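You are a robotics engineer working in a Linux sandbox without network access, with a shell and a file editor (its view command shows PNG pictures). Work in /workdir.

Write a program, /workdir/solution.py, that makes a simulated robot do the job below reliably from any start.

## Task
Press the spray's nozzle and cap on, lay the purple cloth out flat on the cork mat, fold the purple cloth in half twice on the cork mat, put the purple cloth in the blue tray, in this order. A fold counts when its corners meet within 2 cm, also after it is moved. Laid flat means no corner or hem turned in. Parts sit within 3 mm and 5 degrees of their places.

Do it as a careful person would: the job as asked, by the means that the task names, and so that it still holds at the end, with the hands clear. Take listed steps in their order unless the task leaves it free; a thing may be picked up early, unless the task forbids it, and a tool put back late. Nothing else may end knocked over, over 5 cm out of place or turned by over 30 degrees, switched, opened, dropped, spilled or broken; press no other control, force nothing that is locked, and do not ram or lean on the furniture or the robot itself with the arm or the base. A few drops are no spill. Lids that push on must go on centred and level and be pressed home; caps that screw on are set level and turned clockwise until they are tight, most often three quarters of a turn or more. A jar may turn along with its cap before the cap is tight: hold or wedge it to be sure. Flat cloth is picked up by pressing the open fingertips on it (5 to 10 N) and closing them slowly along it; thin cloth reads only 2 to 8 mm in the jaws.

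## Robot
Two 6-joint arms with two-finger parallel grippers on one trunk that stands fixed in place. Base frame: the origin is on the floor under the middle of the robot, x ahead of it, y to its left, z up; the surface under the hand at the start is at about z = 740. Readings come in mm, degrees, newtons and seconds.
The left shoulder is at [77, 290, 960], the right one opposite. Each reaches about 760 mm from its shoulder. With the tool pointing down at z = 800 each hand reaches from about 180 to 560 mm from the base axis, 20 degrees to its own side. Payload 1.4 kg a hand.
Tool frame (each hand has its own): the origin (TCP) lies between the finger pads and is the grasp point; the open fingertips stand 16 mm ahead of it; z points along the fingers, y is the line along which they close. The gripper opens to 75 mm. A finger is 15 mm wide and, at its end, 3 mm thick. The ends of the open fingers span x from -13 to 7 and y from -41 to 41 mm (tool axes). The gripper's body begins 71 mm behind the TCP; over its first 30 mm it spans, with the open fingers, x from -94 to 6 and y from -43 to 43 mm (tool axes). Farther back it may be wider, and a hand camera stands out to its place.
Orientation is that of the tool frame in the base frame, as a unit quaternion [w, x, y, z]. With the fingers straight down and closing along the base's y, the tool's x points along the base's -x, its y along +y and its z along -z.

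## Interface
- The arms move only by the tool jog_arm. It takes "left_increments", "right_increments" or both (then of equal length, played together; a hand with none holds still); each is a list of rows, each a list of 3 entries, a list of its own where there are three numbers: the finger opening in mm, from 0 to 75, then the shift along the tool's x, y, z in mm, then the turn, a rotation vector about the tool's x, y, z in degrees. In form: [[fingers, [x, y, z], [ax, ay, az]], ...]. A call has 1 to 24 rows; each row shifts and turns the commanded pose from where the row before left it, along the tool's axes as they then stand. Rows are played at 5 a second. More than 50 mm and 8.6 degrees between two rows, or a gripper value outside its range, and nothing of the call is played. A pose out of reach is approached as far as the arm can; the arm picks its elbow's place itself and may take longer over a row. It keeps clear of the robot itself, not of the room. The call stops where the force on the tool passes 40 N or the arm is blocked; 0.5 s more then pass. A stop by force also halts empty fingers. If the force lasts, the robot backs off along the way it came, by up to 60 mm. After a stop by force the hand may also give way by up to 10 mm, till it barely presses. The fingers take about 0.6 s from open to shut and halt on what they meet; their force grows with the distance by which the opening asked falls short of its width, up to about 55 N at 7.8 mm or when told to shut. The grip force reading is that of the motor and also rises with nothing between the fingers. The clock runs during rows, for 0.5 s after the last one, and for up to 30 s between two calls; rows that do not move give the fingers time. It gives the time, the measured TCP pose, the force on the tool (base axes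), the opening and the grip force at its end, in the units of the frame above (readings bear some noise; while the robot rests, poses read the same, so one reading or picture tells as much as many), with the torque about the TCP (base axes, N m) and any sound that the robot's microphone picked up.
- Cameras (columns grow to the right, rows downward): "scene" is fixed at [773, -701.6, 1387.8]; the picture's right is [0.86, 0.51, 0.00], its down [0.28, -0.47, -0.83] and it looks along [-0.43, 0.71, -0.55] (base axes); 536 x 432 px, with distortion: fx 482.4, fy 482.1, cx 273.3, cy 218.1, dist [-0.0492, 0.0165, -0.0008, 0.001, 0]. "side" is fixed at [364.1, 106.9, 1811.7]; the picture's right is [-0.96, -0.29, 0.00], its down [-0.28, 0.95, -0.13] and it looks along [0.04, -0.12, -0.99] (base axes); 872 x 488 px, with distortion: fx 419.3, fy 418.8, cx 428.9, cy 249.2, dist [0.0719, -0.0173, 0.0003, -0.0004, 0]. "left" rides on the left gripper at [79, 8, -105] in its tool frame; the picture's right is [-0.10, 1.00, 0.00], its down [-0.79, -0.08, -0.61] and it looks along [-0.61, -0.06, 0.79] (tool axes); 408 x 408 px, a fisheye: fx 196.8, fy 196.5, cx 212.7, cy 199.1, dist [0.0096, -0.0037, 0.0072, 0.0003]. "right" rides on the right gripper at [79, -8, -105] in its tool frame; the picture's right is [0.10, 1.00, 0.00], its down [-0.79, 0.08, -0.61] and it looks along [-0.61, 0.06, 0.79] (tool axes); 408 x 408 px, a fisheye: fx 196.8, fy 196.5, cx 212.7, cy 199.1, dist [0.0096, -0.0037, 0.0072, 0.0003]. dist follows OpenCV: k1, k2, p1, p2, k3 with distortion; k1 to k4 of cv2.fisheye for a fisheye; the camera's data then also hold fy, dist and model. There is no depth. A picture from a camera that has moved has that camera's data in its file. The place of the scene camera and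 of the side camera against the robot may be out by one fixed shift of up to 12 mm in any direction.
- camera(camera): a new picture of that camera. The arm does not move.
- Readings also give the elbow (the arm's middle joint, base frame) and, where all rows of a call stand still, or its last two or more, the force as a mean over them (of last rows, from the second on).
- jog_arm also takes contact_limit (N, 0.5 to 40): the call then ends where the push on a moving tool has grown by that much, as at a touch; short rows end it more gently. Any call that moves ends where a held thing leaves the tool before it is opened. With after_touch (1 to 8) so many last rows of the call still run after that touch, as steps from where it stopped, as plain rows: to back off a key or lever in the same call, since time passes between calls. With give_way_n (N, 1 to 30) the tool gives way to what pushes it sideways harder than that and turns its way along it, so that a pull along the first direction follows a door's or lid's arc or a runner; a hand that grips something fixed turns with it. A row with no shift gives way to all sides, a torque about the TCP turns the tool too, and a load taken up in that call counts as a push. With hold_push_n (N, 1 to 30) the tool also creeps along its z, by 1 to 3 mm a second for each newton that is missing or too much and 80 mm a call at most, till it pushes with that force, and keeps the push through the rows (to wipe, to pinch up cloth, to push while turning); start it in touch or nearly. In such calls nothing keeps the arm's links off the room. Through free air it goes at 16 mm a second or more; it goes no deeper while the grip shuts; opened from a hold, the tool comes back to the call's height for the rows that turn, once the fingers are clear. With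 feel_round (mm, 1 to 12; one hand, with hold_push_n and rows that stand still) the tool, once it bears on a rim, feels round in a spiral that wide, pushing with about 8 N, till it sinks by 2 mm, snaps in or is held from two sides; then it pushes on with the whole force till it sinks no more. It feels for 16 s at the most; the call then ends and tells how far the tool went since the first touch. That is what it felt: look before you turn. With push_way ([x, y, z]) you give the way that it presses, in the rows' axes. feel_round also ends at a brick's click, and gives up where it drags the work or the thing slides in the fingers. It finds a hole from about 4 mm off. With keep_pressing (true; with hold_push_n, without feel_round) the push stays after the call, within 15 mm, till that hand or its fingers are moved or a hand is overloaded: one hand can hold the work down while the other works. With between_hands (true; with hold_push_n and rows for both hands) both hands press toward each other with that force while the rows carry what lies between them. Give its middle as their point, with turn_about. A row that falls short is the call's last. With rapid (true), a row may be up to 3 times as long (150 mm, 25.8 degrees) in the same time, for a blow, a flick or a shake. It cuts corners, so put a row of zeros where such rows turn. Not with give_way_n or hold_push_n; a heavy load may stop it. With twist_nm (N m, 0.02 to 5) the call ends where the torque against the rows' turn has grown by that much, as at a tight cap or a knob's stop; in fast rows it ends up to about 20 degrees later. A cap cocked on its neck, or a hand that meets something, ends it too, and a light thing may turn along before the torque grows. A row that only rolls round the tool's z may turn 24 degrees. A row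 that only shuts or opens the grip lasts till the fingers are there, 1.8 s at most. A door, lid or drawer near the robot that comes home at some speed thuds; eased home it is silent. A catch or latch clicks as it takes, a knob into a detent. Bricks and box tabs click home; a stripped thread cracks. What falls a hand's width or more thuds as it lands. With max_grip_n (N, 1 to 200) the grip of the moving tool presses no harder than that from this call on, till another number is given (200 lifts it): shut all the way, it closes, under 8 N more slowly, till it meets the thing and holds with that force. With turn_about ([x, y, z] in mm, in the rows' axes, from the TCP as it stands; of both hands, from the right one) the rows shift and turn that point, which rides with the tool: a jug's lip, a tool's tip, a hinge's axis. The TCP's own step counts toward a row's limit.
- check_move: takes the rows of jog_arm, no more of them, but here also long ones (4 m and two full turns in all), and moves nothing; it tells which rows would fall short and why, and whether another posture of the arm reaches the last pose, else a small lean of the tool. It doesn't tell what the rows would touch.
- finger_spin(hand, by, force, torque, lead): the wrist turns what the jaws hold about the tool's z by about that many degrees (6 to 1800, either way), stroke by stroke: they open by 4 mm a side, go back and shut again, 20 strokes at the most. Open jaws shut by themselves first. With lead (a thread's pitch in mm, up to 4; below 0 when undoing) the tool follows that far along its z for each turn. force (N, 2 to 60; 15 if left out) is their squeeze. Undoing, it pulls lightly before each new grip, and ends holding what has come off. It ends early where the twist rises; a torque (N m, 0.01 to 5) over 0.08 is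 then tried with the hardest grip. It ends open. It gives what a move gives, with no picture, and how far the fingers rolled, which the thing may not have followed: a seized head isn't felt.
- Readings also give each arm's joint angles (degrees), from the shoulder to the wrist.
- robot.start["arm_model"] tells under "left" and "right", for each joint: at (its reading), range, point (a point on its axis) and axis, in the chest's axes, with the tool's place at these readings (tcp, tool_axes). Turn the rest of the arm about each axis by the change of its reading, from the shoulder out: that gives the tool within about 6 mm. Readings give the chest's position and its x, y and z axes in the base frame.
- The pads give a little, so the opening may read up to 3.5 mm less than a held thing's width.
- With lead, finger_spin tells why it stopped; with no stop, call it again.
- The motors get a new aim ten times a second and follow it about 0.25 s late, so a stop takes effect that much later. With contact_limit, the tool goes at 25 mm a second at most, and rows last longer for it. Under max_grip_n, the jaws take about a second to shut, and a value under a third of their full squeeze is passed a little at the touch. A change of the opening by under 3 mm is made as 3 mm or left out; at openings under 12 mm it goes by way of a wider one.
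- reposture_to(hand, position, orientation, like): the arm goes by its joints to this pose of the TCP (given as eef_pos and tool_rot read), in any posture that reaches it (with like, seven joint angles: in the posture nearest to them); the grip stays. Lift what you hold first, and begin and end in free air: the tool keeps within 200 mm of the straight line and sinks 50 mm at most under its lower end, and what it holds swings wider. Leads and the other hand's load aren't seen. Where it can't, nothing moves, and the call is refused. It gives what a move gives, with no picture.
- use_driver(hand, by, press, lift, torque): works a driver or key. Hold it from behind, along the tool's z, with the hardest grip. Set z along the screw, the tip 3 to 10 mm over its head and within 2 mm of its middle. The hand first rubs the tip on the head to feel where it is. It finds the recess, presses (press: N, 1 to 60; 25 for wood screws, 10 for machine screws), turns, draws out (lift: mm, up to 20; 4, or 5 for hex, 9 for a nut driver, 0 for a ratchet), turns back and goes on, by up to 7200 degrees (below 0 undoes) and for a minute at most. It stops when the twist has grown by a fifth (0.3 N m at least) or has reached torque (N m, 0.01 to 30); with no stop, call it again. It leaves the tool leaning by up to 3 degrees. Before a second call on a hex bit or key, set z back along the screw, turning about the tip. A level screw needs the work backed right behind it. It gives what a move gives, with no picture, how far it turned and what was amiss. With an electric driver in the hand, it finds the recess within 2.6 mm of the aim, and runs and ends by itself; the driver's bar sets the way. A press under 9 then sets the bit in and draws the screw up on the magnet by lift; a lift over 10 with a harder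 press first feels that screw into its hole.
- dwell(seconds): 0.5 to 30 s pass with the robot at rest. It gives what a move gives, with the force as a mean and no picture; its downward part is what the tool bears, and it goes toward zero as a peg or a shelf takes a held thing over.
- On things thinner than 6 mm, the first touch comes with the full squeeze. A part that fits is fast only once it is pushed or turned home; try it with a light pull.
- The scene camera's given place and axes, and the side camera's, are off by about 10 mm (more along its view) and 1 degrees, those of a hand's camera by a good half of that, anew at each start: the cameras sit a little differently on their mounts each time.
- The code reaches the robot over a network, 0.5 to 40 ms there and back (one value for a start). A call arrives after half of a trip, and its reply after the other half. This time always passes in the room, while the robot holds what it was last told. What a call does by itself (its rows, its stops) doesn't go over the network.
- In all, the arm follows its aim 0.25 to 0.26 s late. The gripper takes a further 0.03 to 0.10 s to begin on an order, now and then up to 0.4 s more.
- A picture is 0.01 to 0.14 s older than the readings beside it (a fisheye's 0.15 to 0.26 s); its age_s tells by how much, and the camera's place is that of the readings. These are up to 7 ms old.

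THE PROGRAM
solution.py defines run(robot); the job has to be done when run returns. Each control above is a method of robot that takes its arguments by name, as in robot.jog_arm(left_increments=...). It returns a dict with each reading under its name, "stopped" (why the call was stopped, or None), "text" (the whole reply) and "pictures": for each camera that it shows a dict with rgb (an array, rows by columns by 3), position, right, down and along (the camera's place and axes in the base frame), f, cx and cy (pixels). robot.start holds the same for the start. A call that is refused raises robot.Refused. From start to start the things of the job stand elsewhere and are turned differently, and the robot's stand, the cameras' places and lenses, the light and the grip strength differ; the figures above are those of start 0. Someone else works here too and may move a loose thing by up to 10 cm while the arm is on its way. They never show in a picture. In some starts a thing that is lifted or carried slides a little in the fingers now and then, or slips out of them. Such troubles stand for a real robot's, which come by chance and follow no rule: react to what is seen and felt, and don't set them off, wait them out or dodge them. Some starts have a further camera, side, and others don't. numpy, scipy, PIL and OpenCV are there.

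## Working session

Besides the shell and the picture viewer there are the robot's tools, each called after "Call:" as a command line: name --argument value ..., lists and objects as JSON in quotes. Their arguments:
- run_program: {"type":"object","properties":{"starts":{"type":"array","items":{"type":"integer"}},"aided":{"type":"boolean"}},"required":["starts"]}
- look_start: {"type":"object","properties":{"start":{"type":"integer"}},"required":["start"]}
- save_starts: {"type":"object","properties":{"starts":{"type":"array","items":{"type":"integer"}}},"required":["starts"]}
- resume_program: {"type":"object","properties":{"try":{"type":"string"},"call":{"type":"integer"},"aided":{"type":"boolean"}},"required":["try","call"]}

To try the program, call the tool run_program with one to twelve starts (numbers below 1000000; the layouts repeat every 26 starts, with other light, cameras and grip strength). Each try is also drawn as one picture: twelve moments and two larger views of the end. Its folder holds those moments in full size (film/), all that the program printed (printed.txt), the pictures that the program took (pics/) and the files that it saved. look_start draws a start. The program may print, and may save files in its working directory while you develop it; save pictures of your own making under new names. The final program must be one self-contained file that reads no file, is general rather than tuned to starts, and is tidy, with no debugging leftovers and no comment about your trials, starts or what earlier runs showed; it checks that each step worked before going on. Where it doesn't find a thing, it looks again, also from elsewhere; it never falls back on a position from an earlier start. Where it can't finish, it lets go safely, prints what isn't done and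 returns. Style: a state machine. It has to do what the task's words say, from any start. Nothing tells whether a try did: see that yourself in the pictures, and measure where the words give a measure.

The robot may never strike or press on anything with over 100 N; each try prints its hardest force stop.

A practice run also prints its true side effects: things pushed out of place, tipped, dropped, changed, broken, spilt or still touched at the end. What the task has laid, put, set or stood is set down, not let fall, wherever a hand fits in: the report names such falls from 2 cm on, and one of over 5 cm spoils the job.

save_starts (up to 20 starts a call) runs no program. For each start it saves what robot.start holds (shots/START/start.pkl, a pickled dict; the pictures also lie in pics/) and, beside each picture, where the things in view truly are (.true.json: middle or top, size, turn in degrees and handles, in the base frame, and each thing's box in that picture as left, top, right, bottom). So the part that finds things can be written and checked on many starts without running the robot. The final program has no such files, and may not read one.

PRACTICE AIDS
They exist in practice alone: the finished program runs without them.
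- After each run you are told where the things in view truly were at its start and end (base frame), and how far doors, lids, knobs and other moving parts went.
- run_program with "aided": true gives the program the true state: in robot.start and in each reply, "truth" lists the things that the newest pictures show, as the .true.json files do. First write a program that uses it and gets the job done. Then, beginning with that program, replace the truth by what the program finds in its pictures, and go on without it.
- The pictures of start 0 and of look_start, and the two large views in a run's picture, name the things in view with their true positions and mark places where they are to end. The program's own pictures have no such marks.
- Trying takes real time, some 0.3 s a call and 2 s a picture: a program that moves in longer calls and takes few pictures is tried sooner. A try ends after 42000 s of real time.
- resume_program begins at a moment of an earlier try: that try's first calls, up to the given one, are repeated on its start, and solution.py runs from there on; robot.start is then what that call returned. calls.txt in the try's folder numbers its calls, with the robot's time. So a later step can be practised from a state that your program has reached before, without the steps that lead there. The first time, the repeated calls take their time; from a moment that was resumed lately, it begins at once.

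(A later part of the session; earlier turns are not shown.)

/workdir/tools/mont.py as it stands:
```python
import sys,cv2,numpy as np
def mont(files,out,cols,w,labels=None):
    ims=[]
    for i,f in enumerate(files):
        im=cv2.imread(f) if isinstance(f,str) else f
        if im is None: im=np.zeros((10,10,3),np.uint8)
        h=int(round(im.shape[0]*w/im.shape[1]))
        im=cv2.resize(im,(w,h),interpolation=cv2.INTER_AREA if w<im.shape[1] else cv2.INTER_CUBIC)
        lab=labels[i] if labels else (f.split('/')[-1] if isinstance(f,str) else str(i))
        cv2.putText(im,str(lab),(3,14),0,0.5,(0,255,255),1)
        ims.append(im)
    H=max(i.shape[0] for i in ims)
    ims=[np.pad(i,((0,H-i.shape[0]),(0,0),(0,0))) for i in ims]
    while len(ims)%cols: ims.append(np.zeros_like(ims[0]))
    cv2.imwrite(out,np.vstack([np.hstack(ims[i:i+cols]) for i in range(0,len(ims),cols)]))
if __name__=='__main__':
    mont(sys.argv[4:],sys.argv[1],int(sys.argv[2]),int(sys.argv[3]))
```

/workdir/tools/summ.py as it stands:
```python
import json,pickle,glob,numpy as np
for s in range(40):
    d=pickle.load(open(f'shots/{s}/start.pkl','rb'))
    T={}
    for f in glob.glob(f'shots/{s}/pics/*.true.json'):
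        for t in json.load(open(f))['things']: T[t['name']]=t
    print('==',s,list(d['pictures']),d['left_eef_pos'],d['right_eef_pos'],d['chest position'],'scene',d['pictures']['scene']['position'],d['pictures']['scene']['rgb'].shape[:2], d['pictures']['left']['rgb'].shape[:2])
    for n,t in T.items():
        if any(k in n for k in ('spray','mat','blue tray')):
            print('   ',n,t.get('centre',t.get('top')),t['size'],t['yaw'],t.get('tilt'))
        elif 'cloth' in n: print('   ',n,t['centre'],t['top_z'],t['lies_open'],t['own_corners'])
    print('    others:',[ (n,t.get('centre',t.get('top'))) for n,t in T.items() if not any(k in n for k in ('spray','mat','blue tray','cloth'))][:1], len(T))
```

View /workdir/view/a.png

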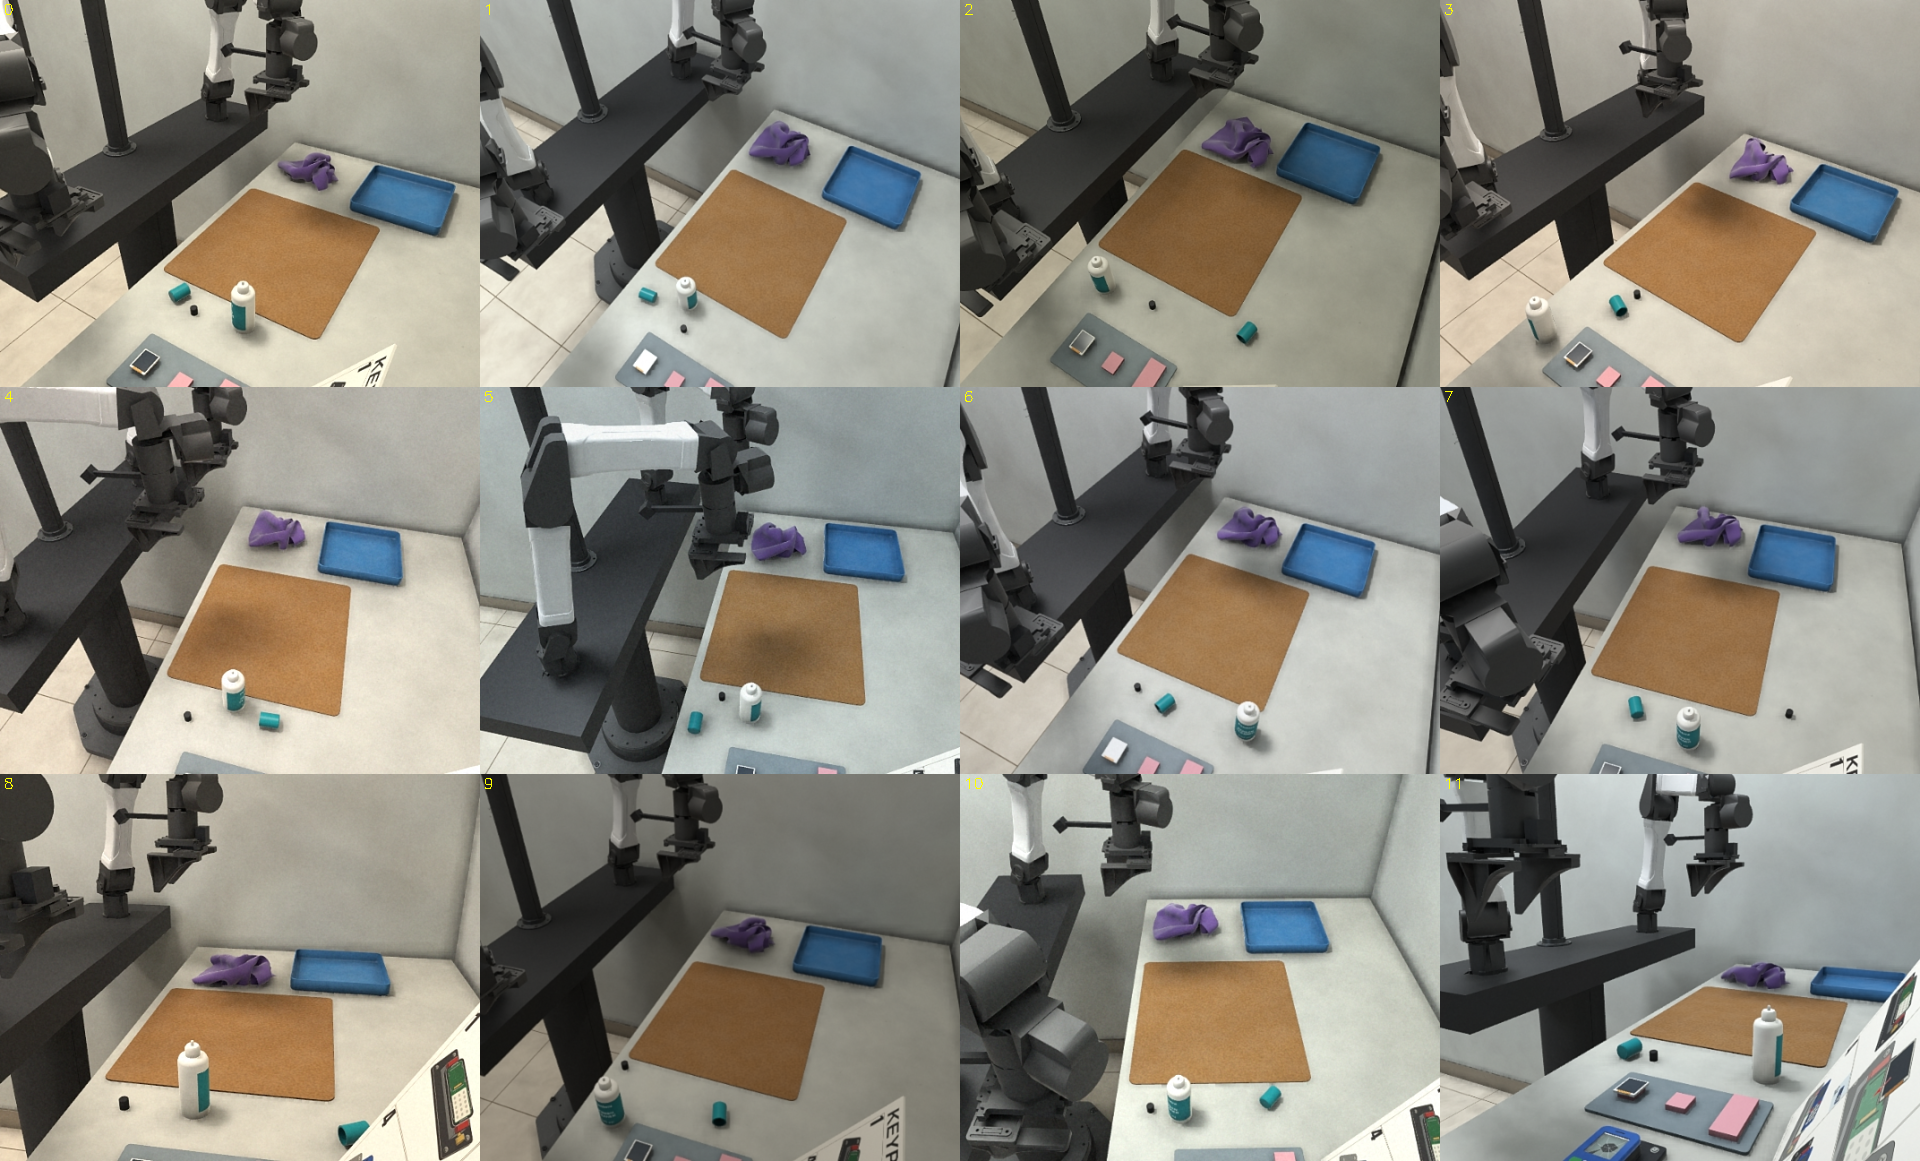

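```bash
cd /workdir; python3 tools/summ.py > view/summ.txt; grep -A6 -E "^== (24|25|26|27|28) " view/summ.txt | cut -c1-200; grep "^==" view/summ.txt | grep -v side | cut -c1-60;  python3 -c "
import sys; sys.path.insert(0,'tools')
from mont import mont
mont([f'shots/{s}/pics/000_scene.png' for s in range(12,28)],'view/a.png',4,440,list(range(12,28)))
mont([f'shots/{s}/pics/000_side.png' for s in range(0,9)],'view/b.png',3,640,list(range(0,9)))
"
```

```text
== 24 ['scene', 'right', 'left', 'side'] [253.2, 105.2, 1020.0] [266.2, -456.8, 997.4] [0.1, 0.0, 960.1] scene [ 495.2 -865.3 1263.8] (432, 536) (408, 408)
    screen spray bottle [491.0, -282.0, 797.0] [42.0, 42.0, 113.0] 170.0 0
    black spray nozzle [417.0, -315.0, 748.0] [14.0, 14.0, 16.0] -79.0 0
    teal spray cap [336.0, -267.0, 753.0] [26.0, 26.0, 36.0] 73.0 90
    purple cloth [449.0, 335.0, 761.0] 802.0 0.25 [[523.0, 326.0, 750.0], [482.0, 254.0, 746.0], [388.0, 341.0, 741.0], [456.0, 447.0, 741.0]]
    cork mat [488.0, -20.0, 743.0] [370.0, 350.0] -90.0 None
    blue tray [683.0, 310.0, 744.0] [212.0, 212.0] -90.0 None
--
== 25 ['scene', 'right', 'left', 'side'] [308.4, 128.1, 998.3] [266.1, -449.5, 996.1] [0.1, 0.1, 960.0] scene [ 424. -782. 1403.] (432, 536) (408, 408)
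    screen spray bottle [569.0, -258.0, 797.0] [42.0, 42.0, 113.0] -57.0 0
    black spray nozzle [456.0, -266.0, 748.0] [14.0, 14.0, 16.0] 65.0 0
    teal spray cap [392.0, -280.0, 753.0] [26.0, 26.0, 36.0] 72.0 90
    purple cloth [419.0, 310.0, 760.0] 798.0 0.25 [[486.0, 360.0, 741.0], [466.0, 270.0, 741.0], [346.0, 292.0, 741.0], [361.0, 407.0, 742.0]]
    cork mat [488.0, -20.0, 743.0] [370.0, 350.0] -90.0 None
    blue tray [683.0, 310.0, 744.0] [212.0, 212.0] -90.0 None
--
== 26 ['scene', 'right', 'left', 'side'] [286.0, 173.1, 998.1] [271.6, -449.7, 997.1] [-0.0, -0.1, 960.1] scene [ 587.1 -876.5 1149.1] (432, 536) (408, 408)
    screen spray bottle [486.0, -245.0, 797.0] [42.0, 42.0, 113.0] -74.0 0
    black spray nozzle [389.0, -268.0, 748.0] [14.0, 14.0, 16.0] 77.0 0
    teal spray cap [341.0, -250.0, 753.0] [26.0, 26.0, 36.0] 71.0 90
    purple cloth [371.0, 323.0, 759.0] 801.0 0.24 [[451.0, 321.0, 743.0], [423.0, 248.0, 741.0], [302.0, 335.0, 741.0], [381.0, 419.0, 741.0]]
    cork mat [438.0, -20.0, 743.0] [370.0, 350.0] -90.0 None
    blue tray [633.0, 310.0, 744.0] [212.0, 212.0] -90.0 None
--
== 27 ['scene', 'right', 'left', 'side'] [262.8, 78.8, 998.0] [250.9, -472.7, 996.8] [0.1, -0.1, 960.0] scene [ 645.9 -900.  1227.5] (432, 536) (408, 408)
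    screen spray bottle [488.0, -296.0, 797.0] [42.0, 42.0, 113.0] 156.0 0
    black spray nozzle [517.0, -355.0, 748.0] [14.0, 14.0, 16.0] 59.0 0
    teal spray cap [403.0, -334.0, 753.0] [26.0, 26.0, 36.0] -171.0 90
    purple cloth [457.0, 277.0, 761.0] 801.0 0.3 [[535.0, 284.0, 752.0], [496.0, 222.0, 741.0], [389.0, 252.0, 741.0], [397.0, 376.0, 741.0]]
    cork mat [538.0, -70.0, 743.0] [370.0, 350.0] -90.0 None
    blue tray [733.0, 260.0, 744.0] [212.0, 212.0] -90.0 None
--
== 28 ['scene', 'right', 'left', 'side'] [307.2, 135.3, 998.0] [266.2, -446.0, 995.9] [0.0, 0.0, 959.9] scene [ 578.2 -517.2 1629.1] (432, 536) (408, 408)
    screen spray bottle [296.0, -281.0, 797.0] [42.0, 42.0, 113.0] -51.0 0
    black spray nozzle [410.0, -270.0, 748.0] [14.0, 14.0, 16.0] 41.0 0
    teal spray cap [606.0, -227.0, 753.0] [26.0, 26.0, 36.0] -101.0 90
    purple cloth [356.0, 263.0, 757.0] 798.0 0.32 [[438.0, 275.0, 742.0], [401.0, 203.0, 741.0], [280.0, 263.0, 741.0], [300.0, 387.0, 741.0]]
    cork mat [388.0, -20.0, 743.0] [370.0, 350.0] -90.0 None
    blue tray [583.0, 310.0, 755.0] [220.0, 220.0, 30.0] -90.0 0
```

View /workdir/view/a.png

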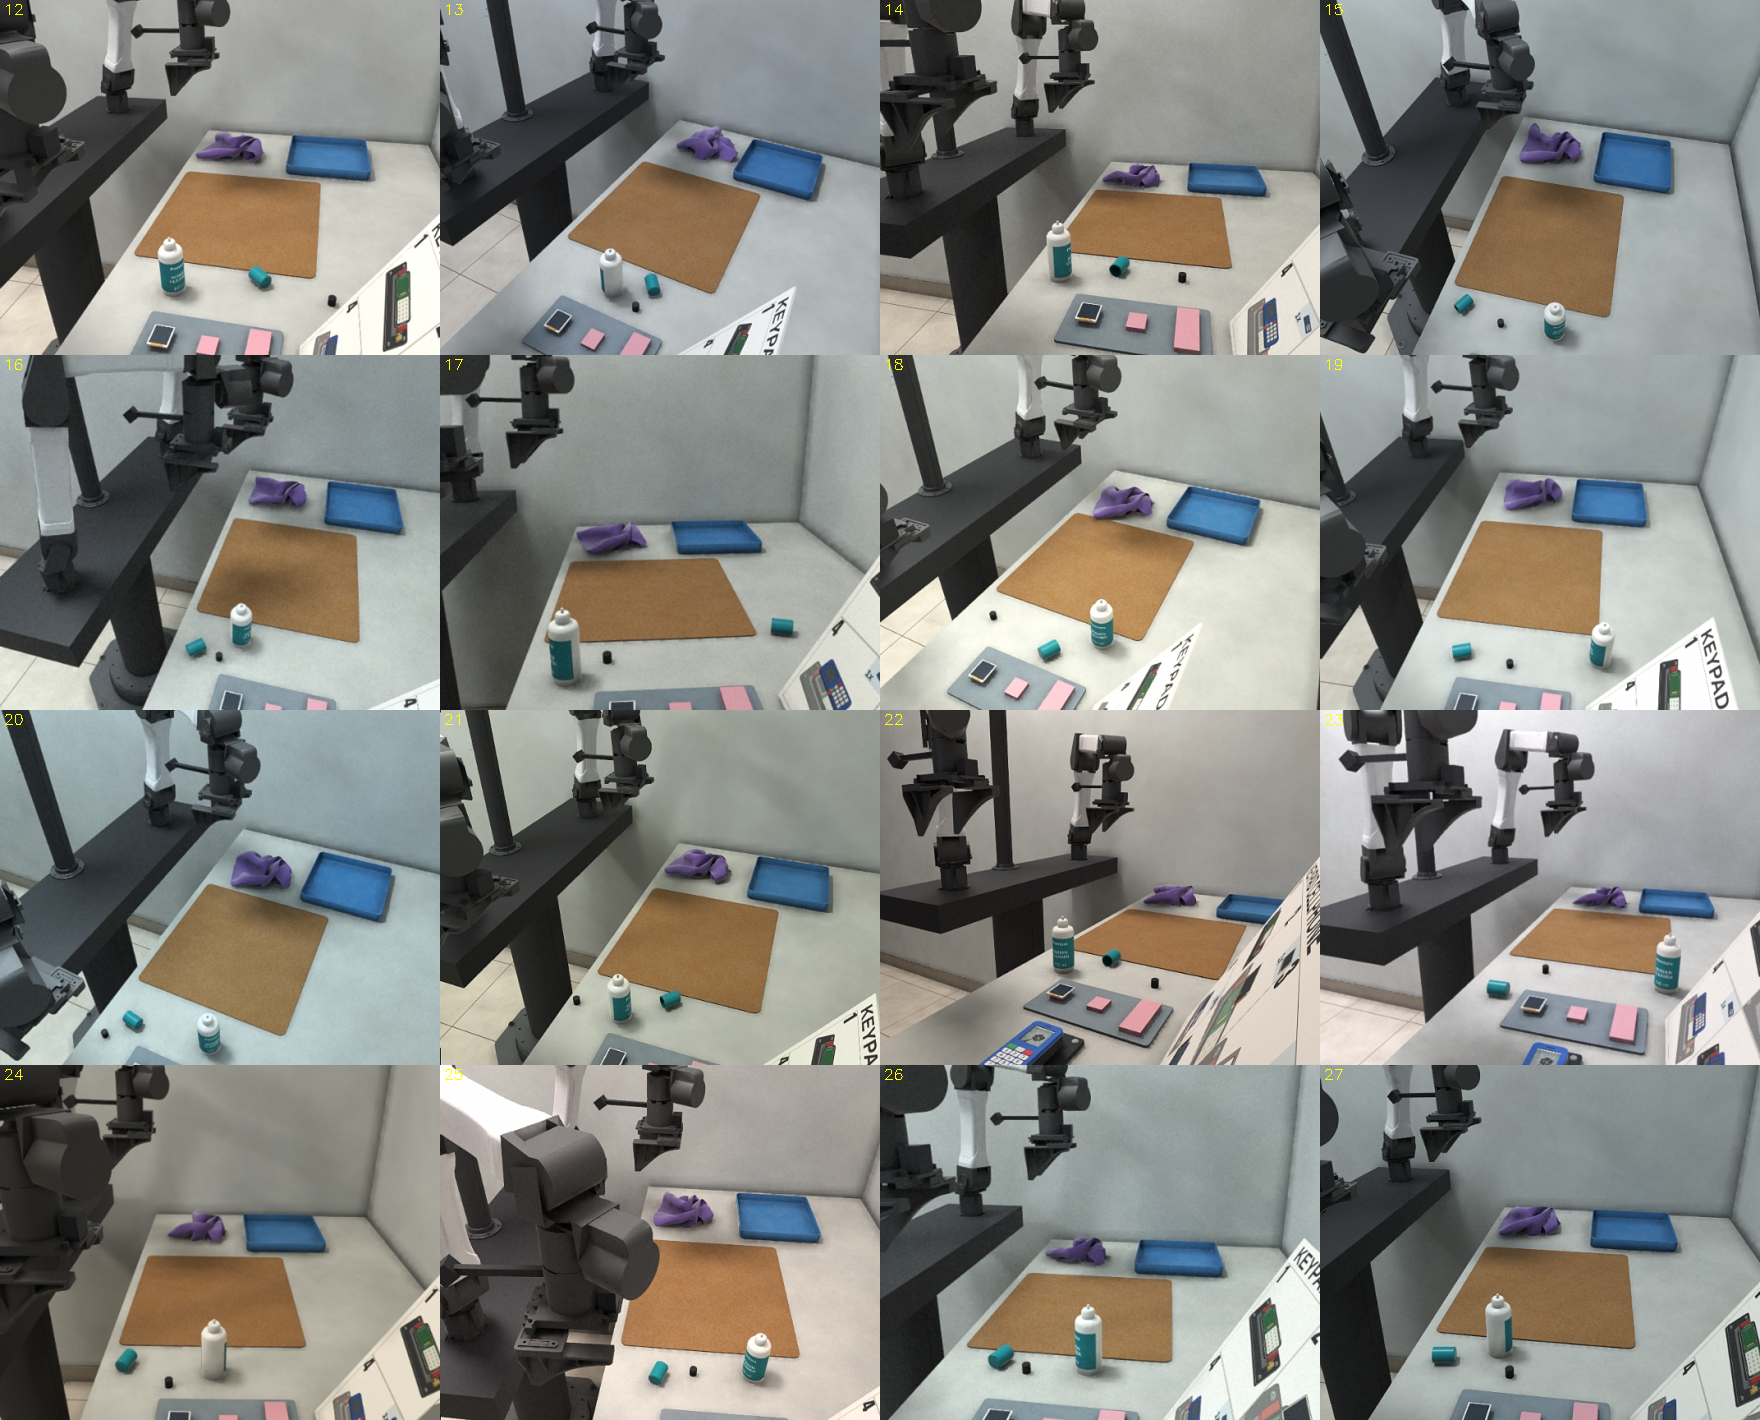

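View /workdir/view/b.png

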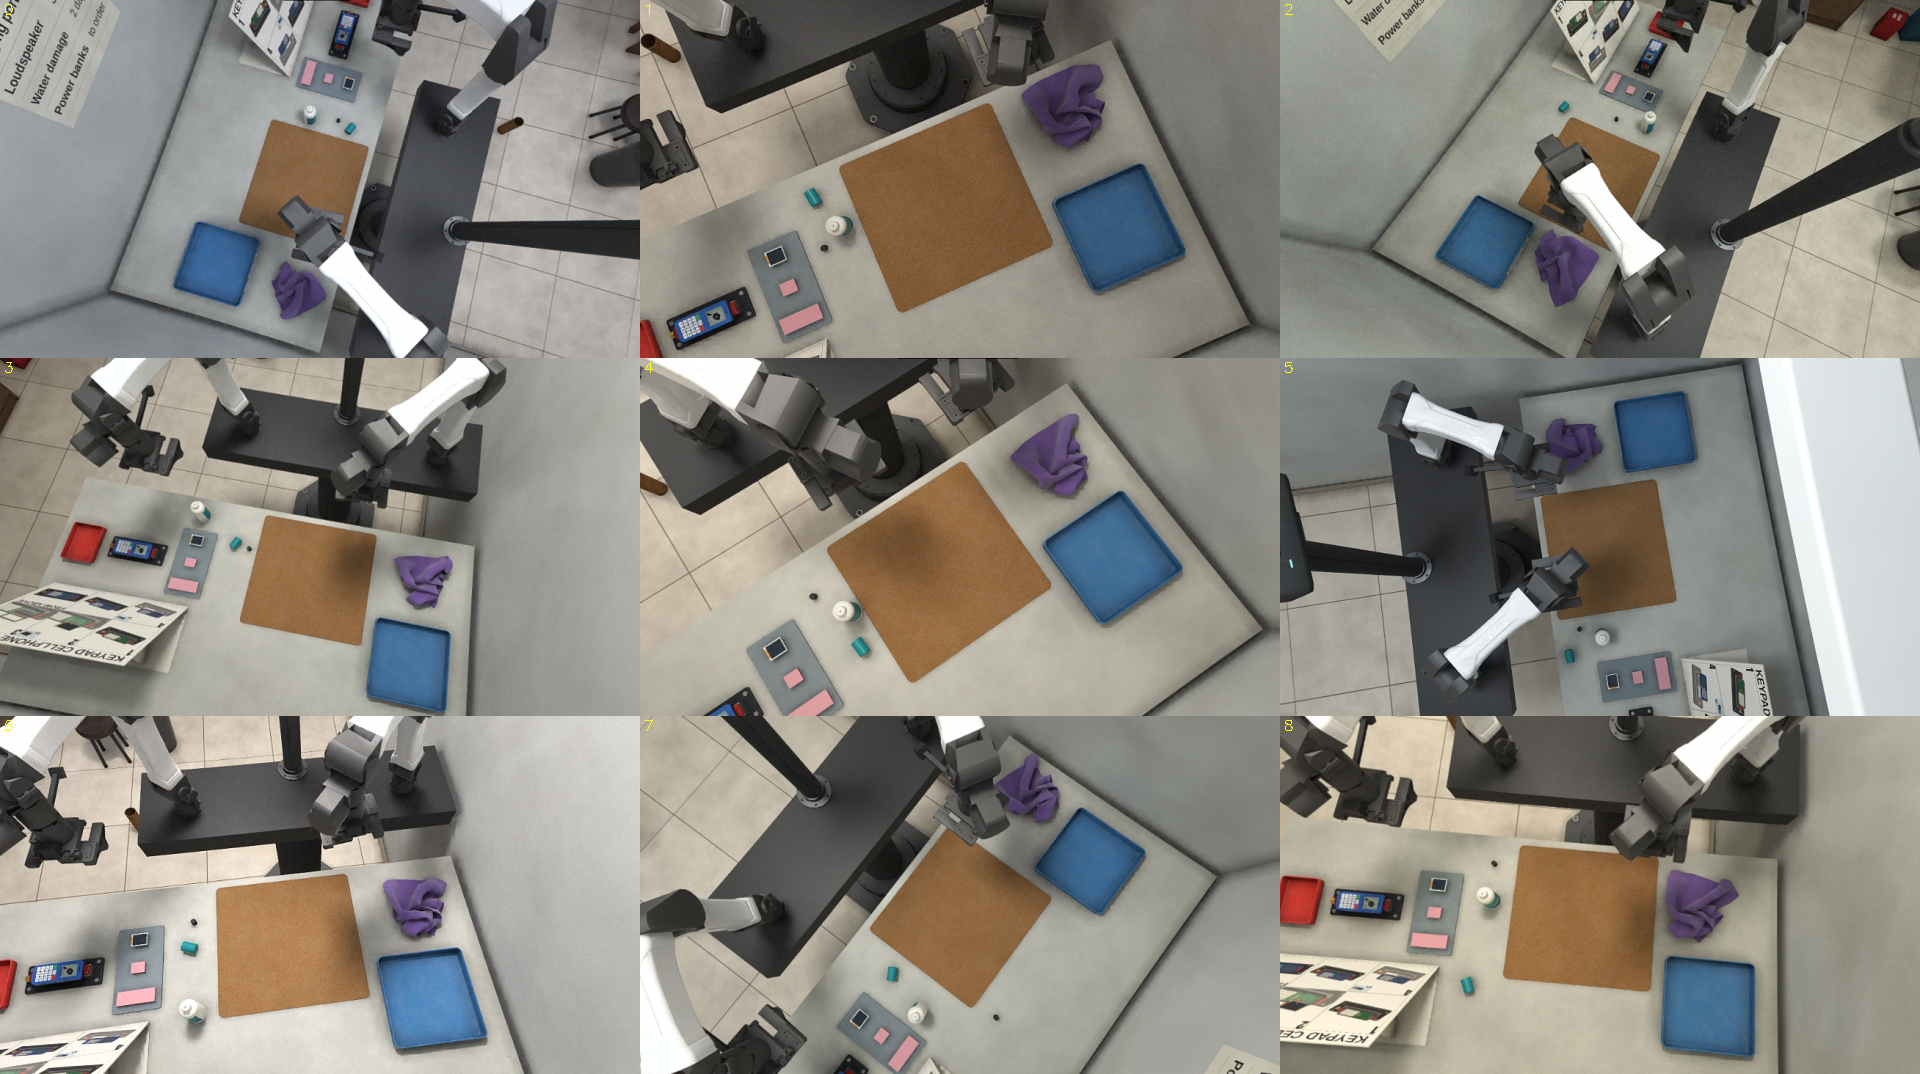

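```bash
cd /workdir; cat > tools/kin0.py <<'E'
import pickle,numpy as np
from scipy.spatial.transform import Rotation as Rot
np.set_printoptions(precision=2,suppress=True,linewidth=160)
def fk(m,q):
    R=np.eye(3);t=np.zeros(3);pts=[]
    for i in range(7):
        a=np.array(m['axis'][i]);p=np.array(m['point'][i])
        pts.append((R@p+t,R@a))
        if not a.any(): continue
        Ri=Rot.from_rotvec(a/np.linalg.norm(a)*np.radians(q[i]-m['at'][i])).as_matrix()
        t=R@(p-Ri@p)+t;R=R@Ri
    return R@np.array(m['tcp'])+t,R@np.array(m['tool_axes']).T,pts
for s in (0,5):
  d=pickle.load(open(f'shots/{s}/start.pkl','rb'))
  for h in ('left','right'):
    m=d['arm_model'][h]
    p,R,pts=fk(m,[0,0,0,90,90,90,0])
    print(s,h,p,R.ravel())
    for a in pts: print('   ',a[0],a[1])
E
python3 tools/kin0.py; python3 - <<'E'
import sys; sys.path.insert(0,'/workdir/tools')
from mont import mont
import os; os.chdir('/workdir')
mont([f'shots/{s}/pics/000_{c}.png' for s,c in ((0,'left'),(0,'right'),(2,'left'),(2,'right'))],'view/a.png',2,816)
E
```

```text
0 left [281.   299.99  83.71] [-1.  0.  0.  0.  1. -0.  0.  0. -1.]
    [ 60.  300.  -40.9] [ 0.  0. -1.]
    [ 80. 300.   0.] [0. 1. 0.]
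    [ 80. 300.   0.] [0. 0. 0.]
    [ 80.04 299.95 264.06] [ 0.  1. -0.]
    [324.96 299.9  324.  ] [ 0.  1. -0.]
    [364.49 299.95 250.  ] [ 1. -0. -0.]
    [324.97 299.95 214.69] [-0.  0.  1.]
0 right [ 280.96 -299.94   83.66] [-1. -0. -0. -0.  1.  0.  0.  0. -1.]
    [  60.  -300.   -40.9] [0. 0. 1.]
    [  79.98 -300.03    0.  ] [-0.  1.  0.]
    [  79.98 -300.03    0.  ] [0. 0. 0.]
    [  80.03 -299.96  263.98] [-0.  1. -0.]
    [ 324.99 -299.94  324.01] [-0.  1.  0.]
    [ 364.54 -300.    249.99] [-1. -0. -0.]
    [ 325.02 -300.01  214.71] [-0.  0. -1.]
5 left [281.01 299.99  83.69] [-1. -0. -0. -0.  1. -0.  0. -0. -1.]
    [ 60.  300.  -40.9] [ 0.  0. -1.]
    [ 80.04 299.96   0.  ] [-0.  1.  0.]
    [ 80.04 299.96   0.  ] [0. 0. 0.]
    [ 80.   299.99 264.03] [-0.  1. -0.]
    [325.01 300.02 323.96] [-0.  1.  0.]
    [364.54 300.04 249.99] [ 1.  0. -0.]
    [325.02 300.07 214.66] [0. 0. 1.]
5 right [ 280.94 -299.99   83.74] [-1. -0. -0. -0.  1. -0.  0.  0. -1.]
    [  60.  -300.   -40.9] [0. 0. 1.]
    [  79.98 -300.02   -0.  ] [-0.  1.  0.]
    [  79.98 -300.02   -0.  ] [0. 0. 0.]
    [  80.02 -299.95  264.01] [-0.  1.  0.]
    [ 325.04 -299.99  324.04] [-0.  1.  0.]
    [ 364.48 -300.    249.99] [-1. -0.  0.]
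    [ 324.98 -300.04  214.74] [-0. -0. -1.]
```

View /workdir/view/a.png

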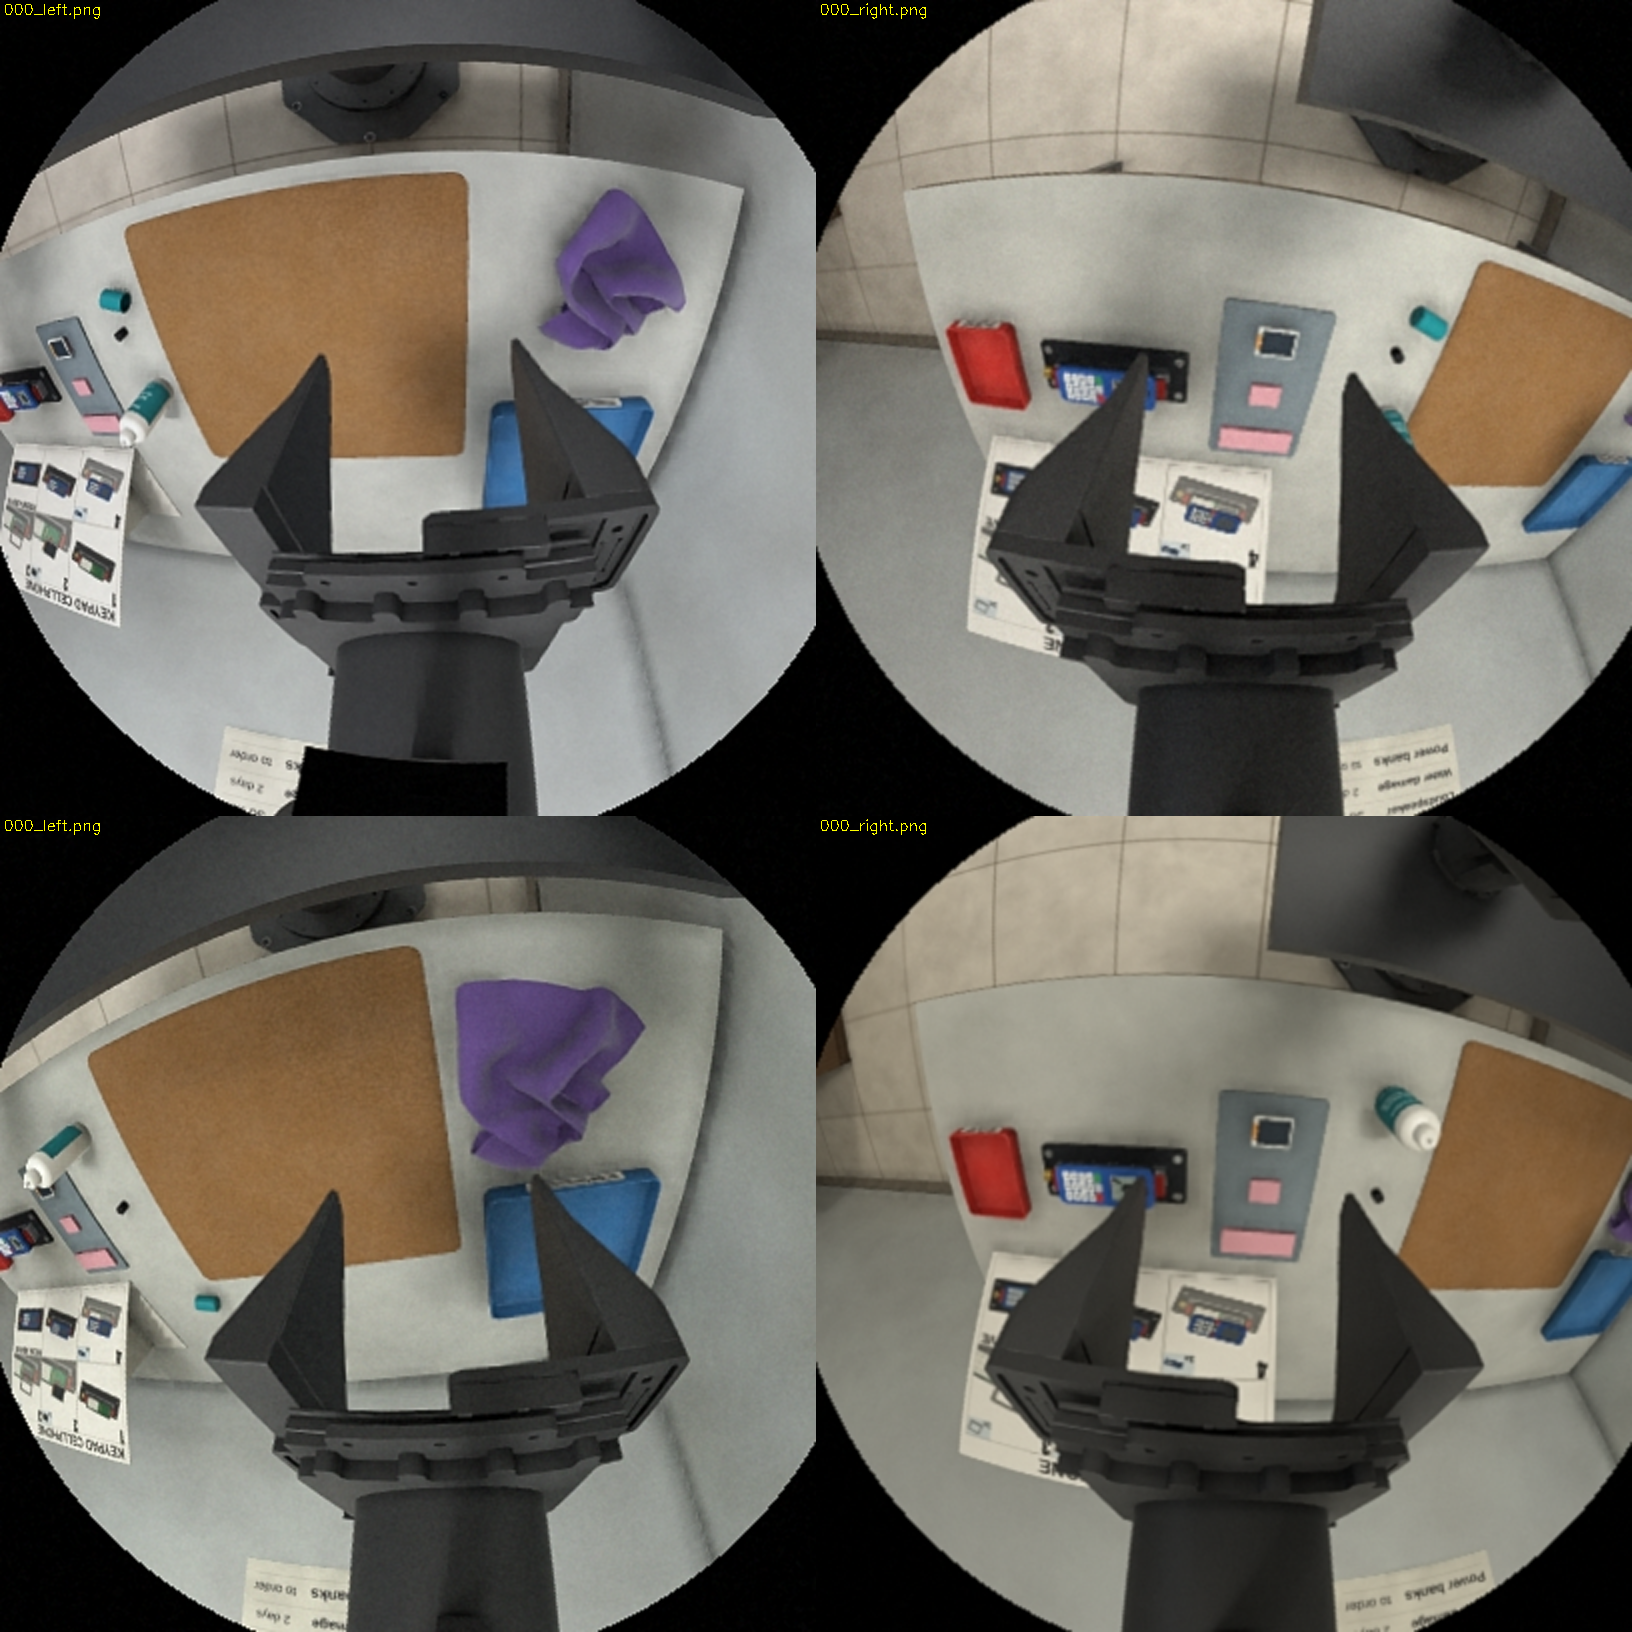

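```bash
cd /workdir; mkdir -p src; cat > src/kin.py <<'E'
import time

import cv2
import numpy as np
from scipy import ndimage
from scipy.optimize import least_squares
from scipy.spatial.transform import Rotation

# ---------------------------------------------------------------- geometry

UP = np.array([0.0, 0.0, 1.0])
TOOL_DOWN = np.diag([-1.0, 1.0, -1.0])


def vec(*values):
    return np.array(values, float)


def unit(v):
    return np.asarray(v, float) / max(np.linalg.norm(v), 1e-9)


def wrap(degrees):
    return (degrees + 180.0) % 360.0 - 180.0


def rot(axis, degrees):
    """Rotation matrix about the x, y or z axis (0, 1, 2)."""
    c, s = np.cos(np.radians(degrees)), np.sin(np.radians(degrees))
    i, j = (axis + 1) % 3, (axis + 2) % 3
    m = np.eye(3)
    m[i, i], m[i, j], m[j, i], m[j, j] = c, -s, s, c
    return m


def from_rotvec(degrees):
    return cv2.Rodrigues(np.radians(np.asarray(degrees, float)))[0]


def to_rotvec(matrix):
    return Rotation.from_matrix(matrix).as_rotvec(degrees=True)


def heading(v):
    return np.degrees(np.arctan2(v[1], v[0]))


def along(degrees):
    return vec(np.cos(np.radians(degrees)), np.sin(np.radians(degrees)), 0.0)


def tool_axes(yaw, tilt, lean=0.0):
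    """Tool pointing down, tilted forward toward the heading yaw; the jaws close across it."""
    return rot(2, yaw) @ rot(0, lean) @ rot(1, -tilt) @ TOOL_DOWN


class Kinematics:
    """Closed-form model of one arm; joints are yaw, shoulder, elbow, wrist pitch, yaw, roll."""

    SHOULDER_OUT, UPPER, FORE, FORE_UP, WRIST = 20.0, 264.0, 245.0, 60.0, 74.0
    TCP = vec(44.0, 0.0, 166.3)

    def __init__(self, model, chest):
        self.base = vec(model["point"][0][0], model["point"][0][1], chest[2])
        self.sign = -np.sign(model["axis"][0][2])
        self.limits = np.delete(np.array(model["range"], float), 2, axis=0)

    def chain(self, q):
        """Shoulder, elbow, two wrist points, TCP and the tool's axes."""
        turn = rot(2, -self.sign * q[0])
        shoulder = self.base + turn[:, 0] * self.SHOULDER_OUT
        elbow = shoulder + (turn @ rot(1, q[1]))[:, 2] * self.UPPER
        wrist = elbow + turn @ rot(1, q[1] + q[2] - 90.0) @ vec(self.FORE, 0.0, self.FORE_UP)
        frame = turn @ rot(1, q[1] + q[2] + q[3] - 180.0)
        hand = wrist - frame[:, 2] * self.WRIST
        axes = frame @ rot(0, self.sign * (q[4] - 90.0)) @ rot(2, self.sign * q[5]) @ TOOL_DOWN
        return shoulder, elbow, wrist, hand, hand + axes @ self.TCP, axes

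    def forward(self, q):
        return self.chain(q)[4:]

    def inverse(self, point, axes):
        """Joint angles for a pose, or None where the arm is too short."""
        hand = point - axes @ self.TCP - self.base
        yaw = heading(hand)
        local = rot(2, -yaw) @ axes @ TOOL_DOWN
        side = -np.degrees(np.arcsin(np.clip(local[1, 2], -1.0, 1.0)))
        pitch = np.degrees(np.arctan2(local[0, 2], local[2, 2]))
        roll = np.degrees(np.arctan2(local[1, 0], local[1, 1]))
        r = np.hypot(hand[0], hand[1]) - self.SHOULDER_OUT + self.WRIST * np.sin(np.radians(pitch))
        z = hand[2] + self.WRIST * np.cos(np.radians(pitch))
        fore = np.hypot(self.FORE, self.FORE_UP)
        bend = (r * r + z * z - self.UPPER ** 2 - fore ** 2) / (2 * self.UPPER * fore)
        if abs(bend) > 1.0:
            return None
        bend = np.arccos(bend)
        shoulder = np.degrees(np.arctan2(r, z) - np.arctan2(fore * np.sin(bend), self.UPPER + fore * np.cos(bend)))
        elbow = np.degrees(bend + np.arctan2(self.FORE_UP, self.FORE))
        return vec(-self.sign * yaw, shoulder, elbow, wrap(pitch + 180.0 - shoulder - elbow),
                   90.0 + self.sign * side, self.sign * roll)

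    def margin(self, q):
        """Degrees left to the nearest joint limit or to a straight elbow."""
        if q is None:
            return -99.0
        return min((q - self.limits[:, 0]).min(), (self.limits[:, 1] - q).min(), (q[2] - 24.0) / 2.0)

E
cat > /tmp/t.py <<'E'
exec(open('/workdir/src/kin.py').read())
import pickle
np.set_printoptions(precision=2,suppress=True,linewidth=160)
d=pickle.load(open('/workdir/shots/0/start.pkl','rb'))
for h in ('left','right'):
    k=Kinematics(d['arm_model'][h],d['chest position'])
    q=np.delete(d['arm_model'][h]['at'],2)
    p,R=k.forward(q); print(p,d[h+'_eef_pos'],R.T.ravel(),d['arm_model'][h]['tool_axes'])
    for i in range(3):
        q=np.array([0,40,90,20,90,0])+np.random.uniform(-50,50,6)
        print(q-k.inverse(*k.forward(q)))
k=Kinematics(d['arm_model']['right'],d['chest position'])
for z in (755,865):
  for t in (-45,-30,-15,0,15,30,40,50,60,75,90):
    ok=[r for r in range(100,800,5) if k.margin(k.inverse(vec(60+r,-300,z),tool_axes(0,t)))>0]
    print(z,t,ok[:1],ok[-1:])
E
python3 /tmp/t.py
cat src/kin.py > solution.py; cat >> solution.py <<'E'
def run(robot):
    t0=time.time()
    def show(r,h='right'):
        print(round(time.time()-t0,1),r['t'],r[h+'_eef_pos'],r[h+'_tool_rot'],r[h+'_ft_force'],r[h+'_grip_width'],r['stopped'],list(r.get('pictures',{})))
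    print([a for a in dir(robot) if not a.startswith('_')])
    r=robot.jog_arm(right_increments=[[75,[0,0,0],[0,0,0]]]); show(r); print(r['text']); print(list(r))
    r=robot.jog_arm(right_increments=[[75,[0,0,0],[0,0,0]]]); show(r)
    r=robot.jog_arm(right_increments=[[75,[-25,25,10],[0,0,0]]]*5); show(r)
    for i in range(3):
        r=robot.jog_arm(right_increments=[[75,[0,0,0],[0,0,0]]]); show(r)
    for i in range(8):
        r=robot.jog_arm(right_increments=[[75,[0,1,0],[0,0,0]]]); show(r)
    for i in range(8):
        r=robot.jog_arm(right_increments=[[75,[0,-1,0],[0,0,0]]]); show(r)
    for i in range(8):
        r=robot.jog_arm(right_increments=[[75,[0,0,-2],[0,0,0]]]); show(r)
    r=robot.camera(camera='right'); show(r); print(r['text']); print(list(r))
    r=robot.camera(camera='scene'); show(r)
    r=robot.check_move(right_increments=[[75,[-500,0,0],[0,0,0]]]); print(r['text']); print(list(r))
    r=robot.dwell(seconds=10); show(r); print(list(r))
    r=robot.jog_arm(right_increments=[[0,[0,0,0],[0,0,0]]]); show(r)
    r=robot.camera(camera='right'); show(r)
E
```

```text
[309.72 124.89 998.09] [309.4, 124.9, 998.0] [-1.    0.01 -0.    0.01  1.   -0.01  0.   -0.01 -1.  ] [[-0.9999, 0.0106, -0.0029], [0.0106, 0.9999, -0.0099], [0.0028, -0.01, -0.9999]]
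[ 0.  0. -0.  0.  0. -0.]
[-0.  0. -0. -0.  0. -0.]
[ 0.  0.  0. -0.  0.  0.]
[ 270.74 -447.65  996.74] [270.6, -447.6, 996.5] [-1.    0.01 -0.    0.01  1.   -0.01  0.   -0.01 -1.  ] [[-0.9999, 0.012, -0.0013], [0.012, 0.9999, -0.0091], [0.0012, -0.0091, -1.0]]
[ 0.  0. -0.  0.  0. -0.]
[-0.  0. -0.  0. -0. -0.]
[ 0.  0.  0. -0.  0. -0.]
755 -45 [100] [280]
755 -30 [100] [355]
755 -15 [100] [425]
755 0 [100] [485]
755 15 [120] [550]
755 30 [185] [615]
755 40 [230] [650]
755 50 [260] [685]
755 60 [320] [715]
755 75 [465] [745]
755 90 [580] [745]
865 -45 [100] [220]
865 -30 [100] [300]
865 -15 [100] [390]
865 0 [100] [465]
865 15 [100] [530]
865 30 [100] [595]
865 40 [105] [640]
865 50 [150] [680]
865 60 [265] [715]
865 75 [330] [750]
865 90 [515] [770]
```

Call:
run_program --starts '[0]' --aided true

```text
start 0: the program crashed; ended at 23 s after 31 calls; force stops 0; side effects: none; picture: runs/003_start0/film.png
truly, at the start (base frame, mm): screen spray bottle middle [486.0, -245.0, 797.0], turned -74.0 degrees; black spray nozzle middle [389.0, -268.0, 748.0], turned 77.0 degrees; teal spray cap middle [341.0, -250.0, 753.0], turned 71.0 degrees; purple cloth middle [371.0, 322.0, 759.0], its own corners [[451.0, 321.0, 743.0], [423.0, 248.0, 741.0], [302.0, 335.0, 741.0], [381.0, 419.0, 741.0]], 24% lying open; cork mat top [438.0, -20.0, 743.0], turned -90.0 degrees; blue tray top [633.0, 310.0, 744.0], turned -90.0 degrees; new display middle [391.0, -406.0, 755.0], turned -90.0 degrees; cracked display middle [458.0, -557.0, 775.0], turned -90.0 degrees; blue keypad cover middle [458.0, -583.0, 777.0], turned -90.0 degrees; small parts board middle [463.0, -406.0, 746.0], turned -90.0 degrees; red scrap tray middle [463.0, -751.0, 752.0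], turned -90.0 degrees
truly, at the end (base frame, mm): screen spray bottle middle [486.0, -245.0, 797.0], turned -74.0 degrees; black spray nozzle middle [389.0, -268.0, 748.0], turned 77.0 degrees; teal spray cap middle [341.0, -250.0, 753.0], turned 71.0 degrees; purple cloth middle [371.0, 322.0, 759.0], its own corners [[451.0, 321.0, 743.0], [423.0, 248.0, 741.0], [302.0, 335.0, 741.0], [381.0, 419.0, 741.0]], 24% lying open; cork mat top [438.0, -20.0, 743.0], turned -90.0 degrees; blue tray top [633.0, 310.0, 744.0], turned -90.0 degrees; new display middle [391.0, -406.0, 755.0], turned -90.0 degrees; small parts board middle [463.0, -406.0, 746.0], turned -90.0 degrees; cracked display middle [458.0, -557.0, 775.0], turned -90.0 degrees; blue keypad cover middle [458.0, -583.0, 777.0], turned -90.0 degrees; keypad cellphone leaflet middle [697.0, -583.0, 873.0], turned -90.0 degrees
 75.0 None []
5.0 9.0 [395.9, -319.2, 946.2] [-0.001, 0.001, 1.0, -0.001] [0.3, -1.3, 0.6] 75.0 None []
5.4 9.8 [395.6, -318.3, 946.3] [-0.002, 0.002, 1.0, -0.001] [1.1, -0.6, -0.2] 75.0 None []
5.8 10.5 [395.1, -317.3, 945.6] [-0.002, 0.002, 1.0, -0.001] [1.1, -0.1, 1.0] 75.0 None []
6.4 11.3 [395.5, -316.5, 945.9] [-0.003, 0.001, 1.0, -0.001] [-0.9, 0.5, -0.5] 75.0 None []
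6.8 12.0 [395.6, -316.9, 946.1] [-0.002, 0.002, 1.0, -0.001] [-1.1, -0.3, -0.8] 75.0 None []
7.2 12.8 [395.5, -318.1, 945.9] [-0.002, 0.003, 1.0, -0.001] [-1.2, 0.2, -0.6] 75.0 None []
7.6 13.5 [395.7, -319.2, 946.0] [-0.002, 0.005, 1.0, -0.001] [-0.7, 0.1, 0.8] 75.0 None []
7.9 14.2 [395.8, -319.3, 946.0] [-0.002, 0.005, 1.0, -0.001] [-1.2, -0.3, -0.2] 75.0 None []
8.3 15.0 [395.6, -320.1, 945.9] [-0.002, 0.006, 1.0, -0.001] [0.3, 0.0, 0.6] 75.0 None []
8.7 15.7 [395.7, -320.9, 946.1] [-0.002, 0.007, 1.0, -0.001] [-1.3, 0.5, 0.8] 75.0 None []
9.2 16.5 [395.6, -322.3, 946.1] [-0.002, 0.009, 1.0, -0.001] [-1.9, 0.6, -0.1] 75.0 None []
9.6 17.2 [395.6, -322.8, 946.2] [-0.002, 0.009, 1.0, -0.001] [-2.5, 0.1, -0.4] 75.0 None []
10.0 18.0 [397.7, -323.0, 947.6] [0.003, 0.01, 1.0, -0.002] [-1.9, 0.5, 0.1] 75.0 None []
10.3 18.7 [398.3, -322.8, 949.3] [0.003, 0.01, 1.0, -0.002] [-0.4, 0.0, -0.5] 75.0 None []
10.7 19.5 [397.9, -322.9, 950.4] [0.003, 0.01, 1.0, -0.002] [-1.1, 0.8, 0.3] 75.0 None []
11.1 20.2 [399.3, -323.0, 953.7] [0.005, 0.01, 1.0, -0.002] [-1.1, 0.1, -0.4] 75.0 None []
11.5 20.9 [399.2, -323.2, 955.4] [0.004, 0.01, 1.0, -0.002] [-0.8, 0.4, -0.4] 75.0 None []
12.0 21.7 [398.8, -323.2, 957.3] [0.003, 0.01, 1.0, -0.002] [-1.6, -0.1, -0.9] 75.0 None []
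12.4 22.4 [398.4, -323.3, 958.7] [0.003, 0.01, 1.0, -0.002] [-0.7, -0.1, -0.8] 75.0 None []
12.7 23.2 [398.6, -323.4, 960.7] [0.003, 0.01, 1.0, -0.002] [-1.1, -0.4, -1.4] 75.0 None []
Traceback (most recent call last):
  File "solution.py", line 124, in run
    r=robot.camera(camera='right'); show(r); print(r['text']); print(list(r))
                                    ~~~~^^^
  File "solution.py", line 111, in show
    print(round(time.time()-t0,1),r['t'],r[h+'_eef_pos'],r[h+'_tool_rot'],r[h+'_ft_force'],r[h+'_grip_width'],r['stopped'],list(r.get('pictures',{})))
                                  ~^^^^^
KeyError: 't'
```

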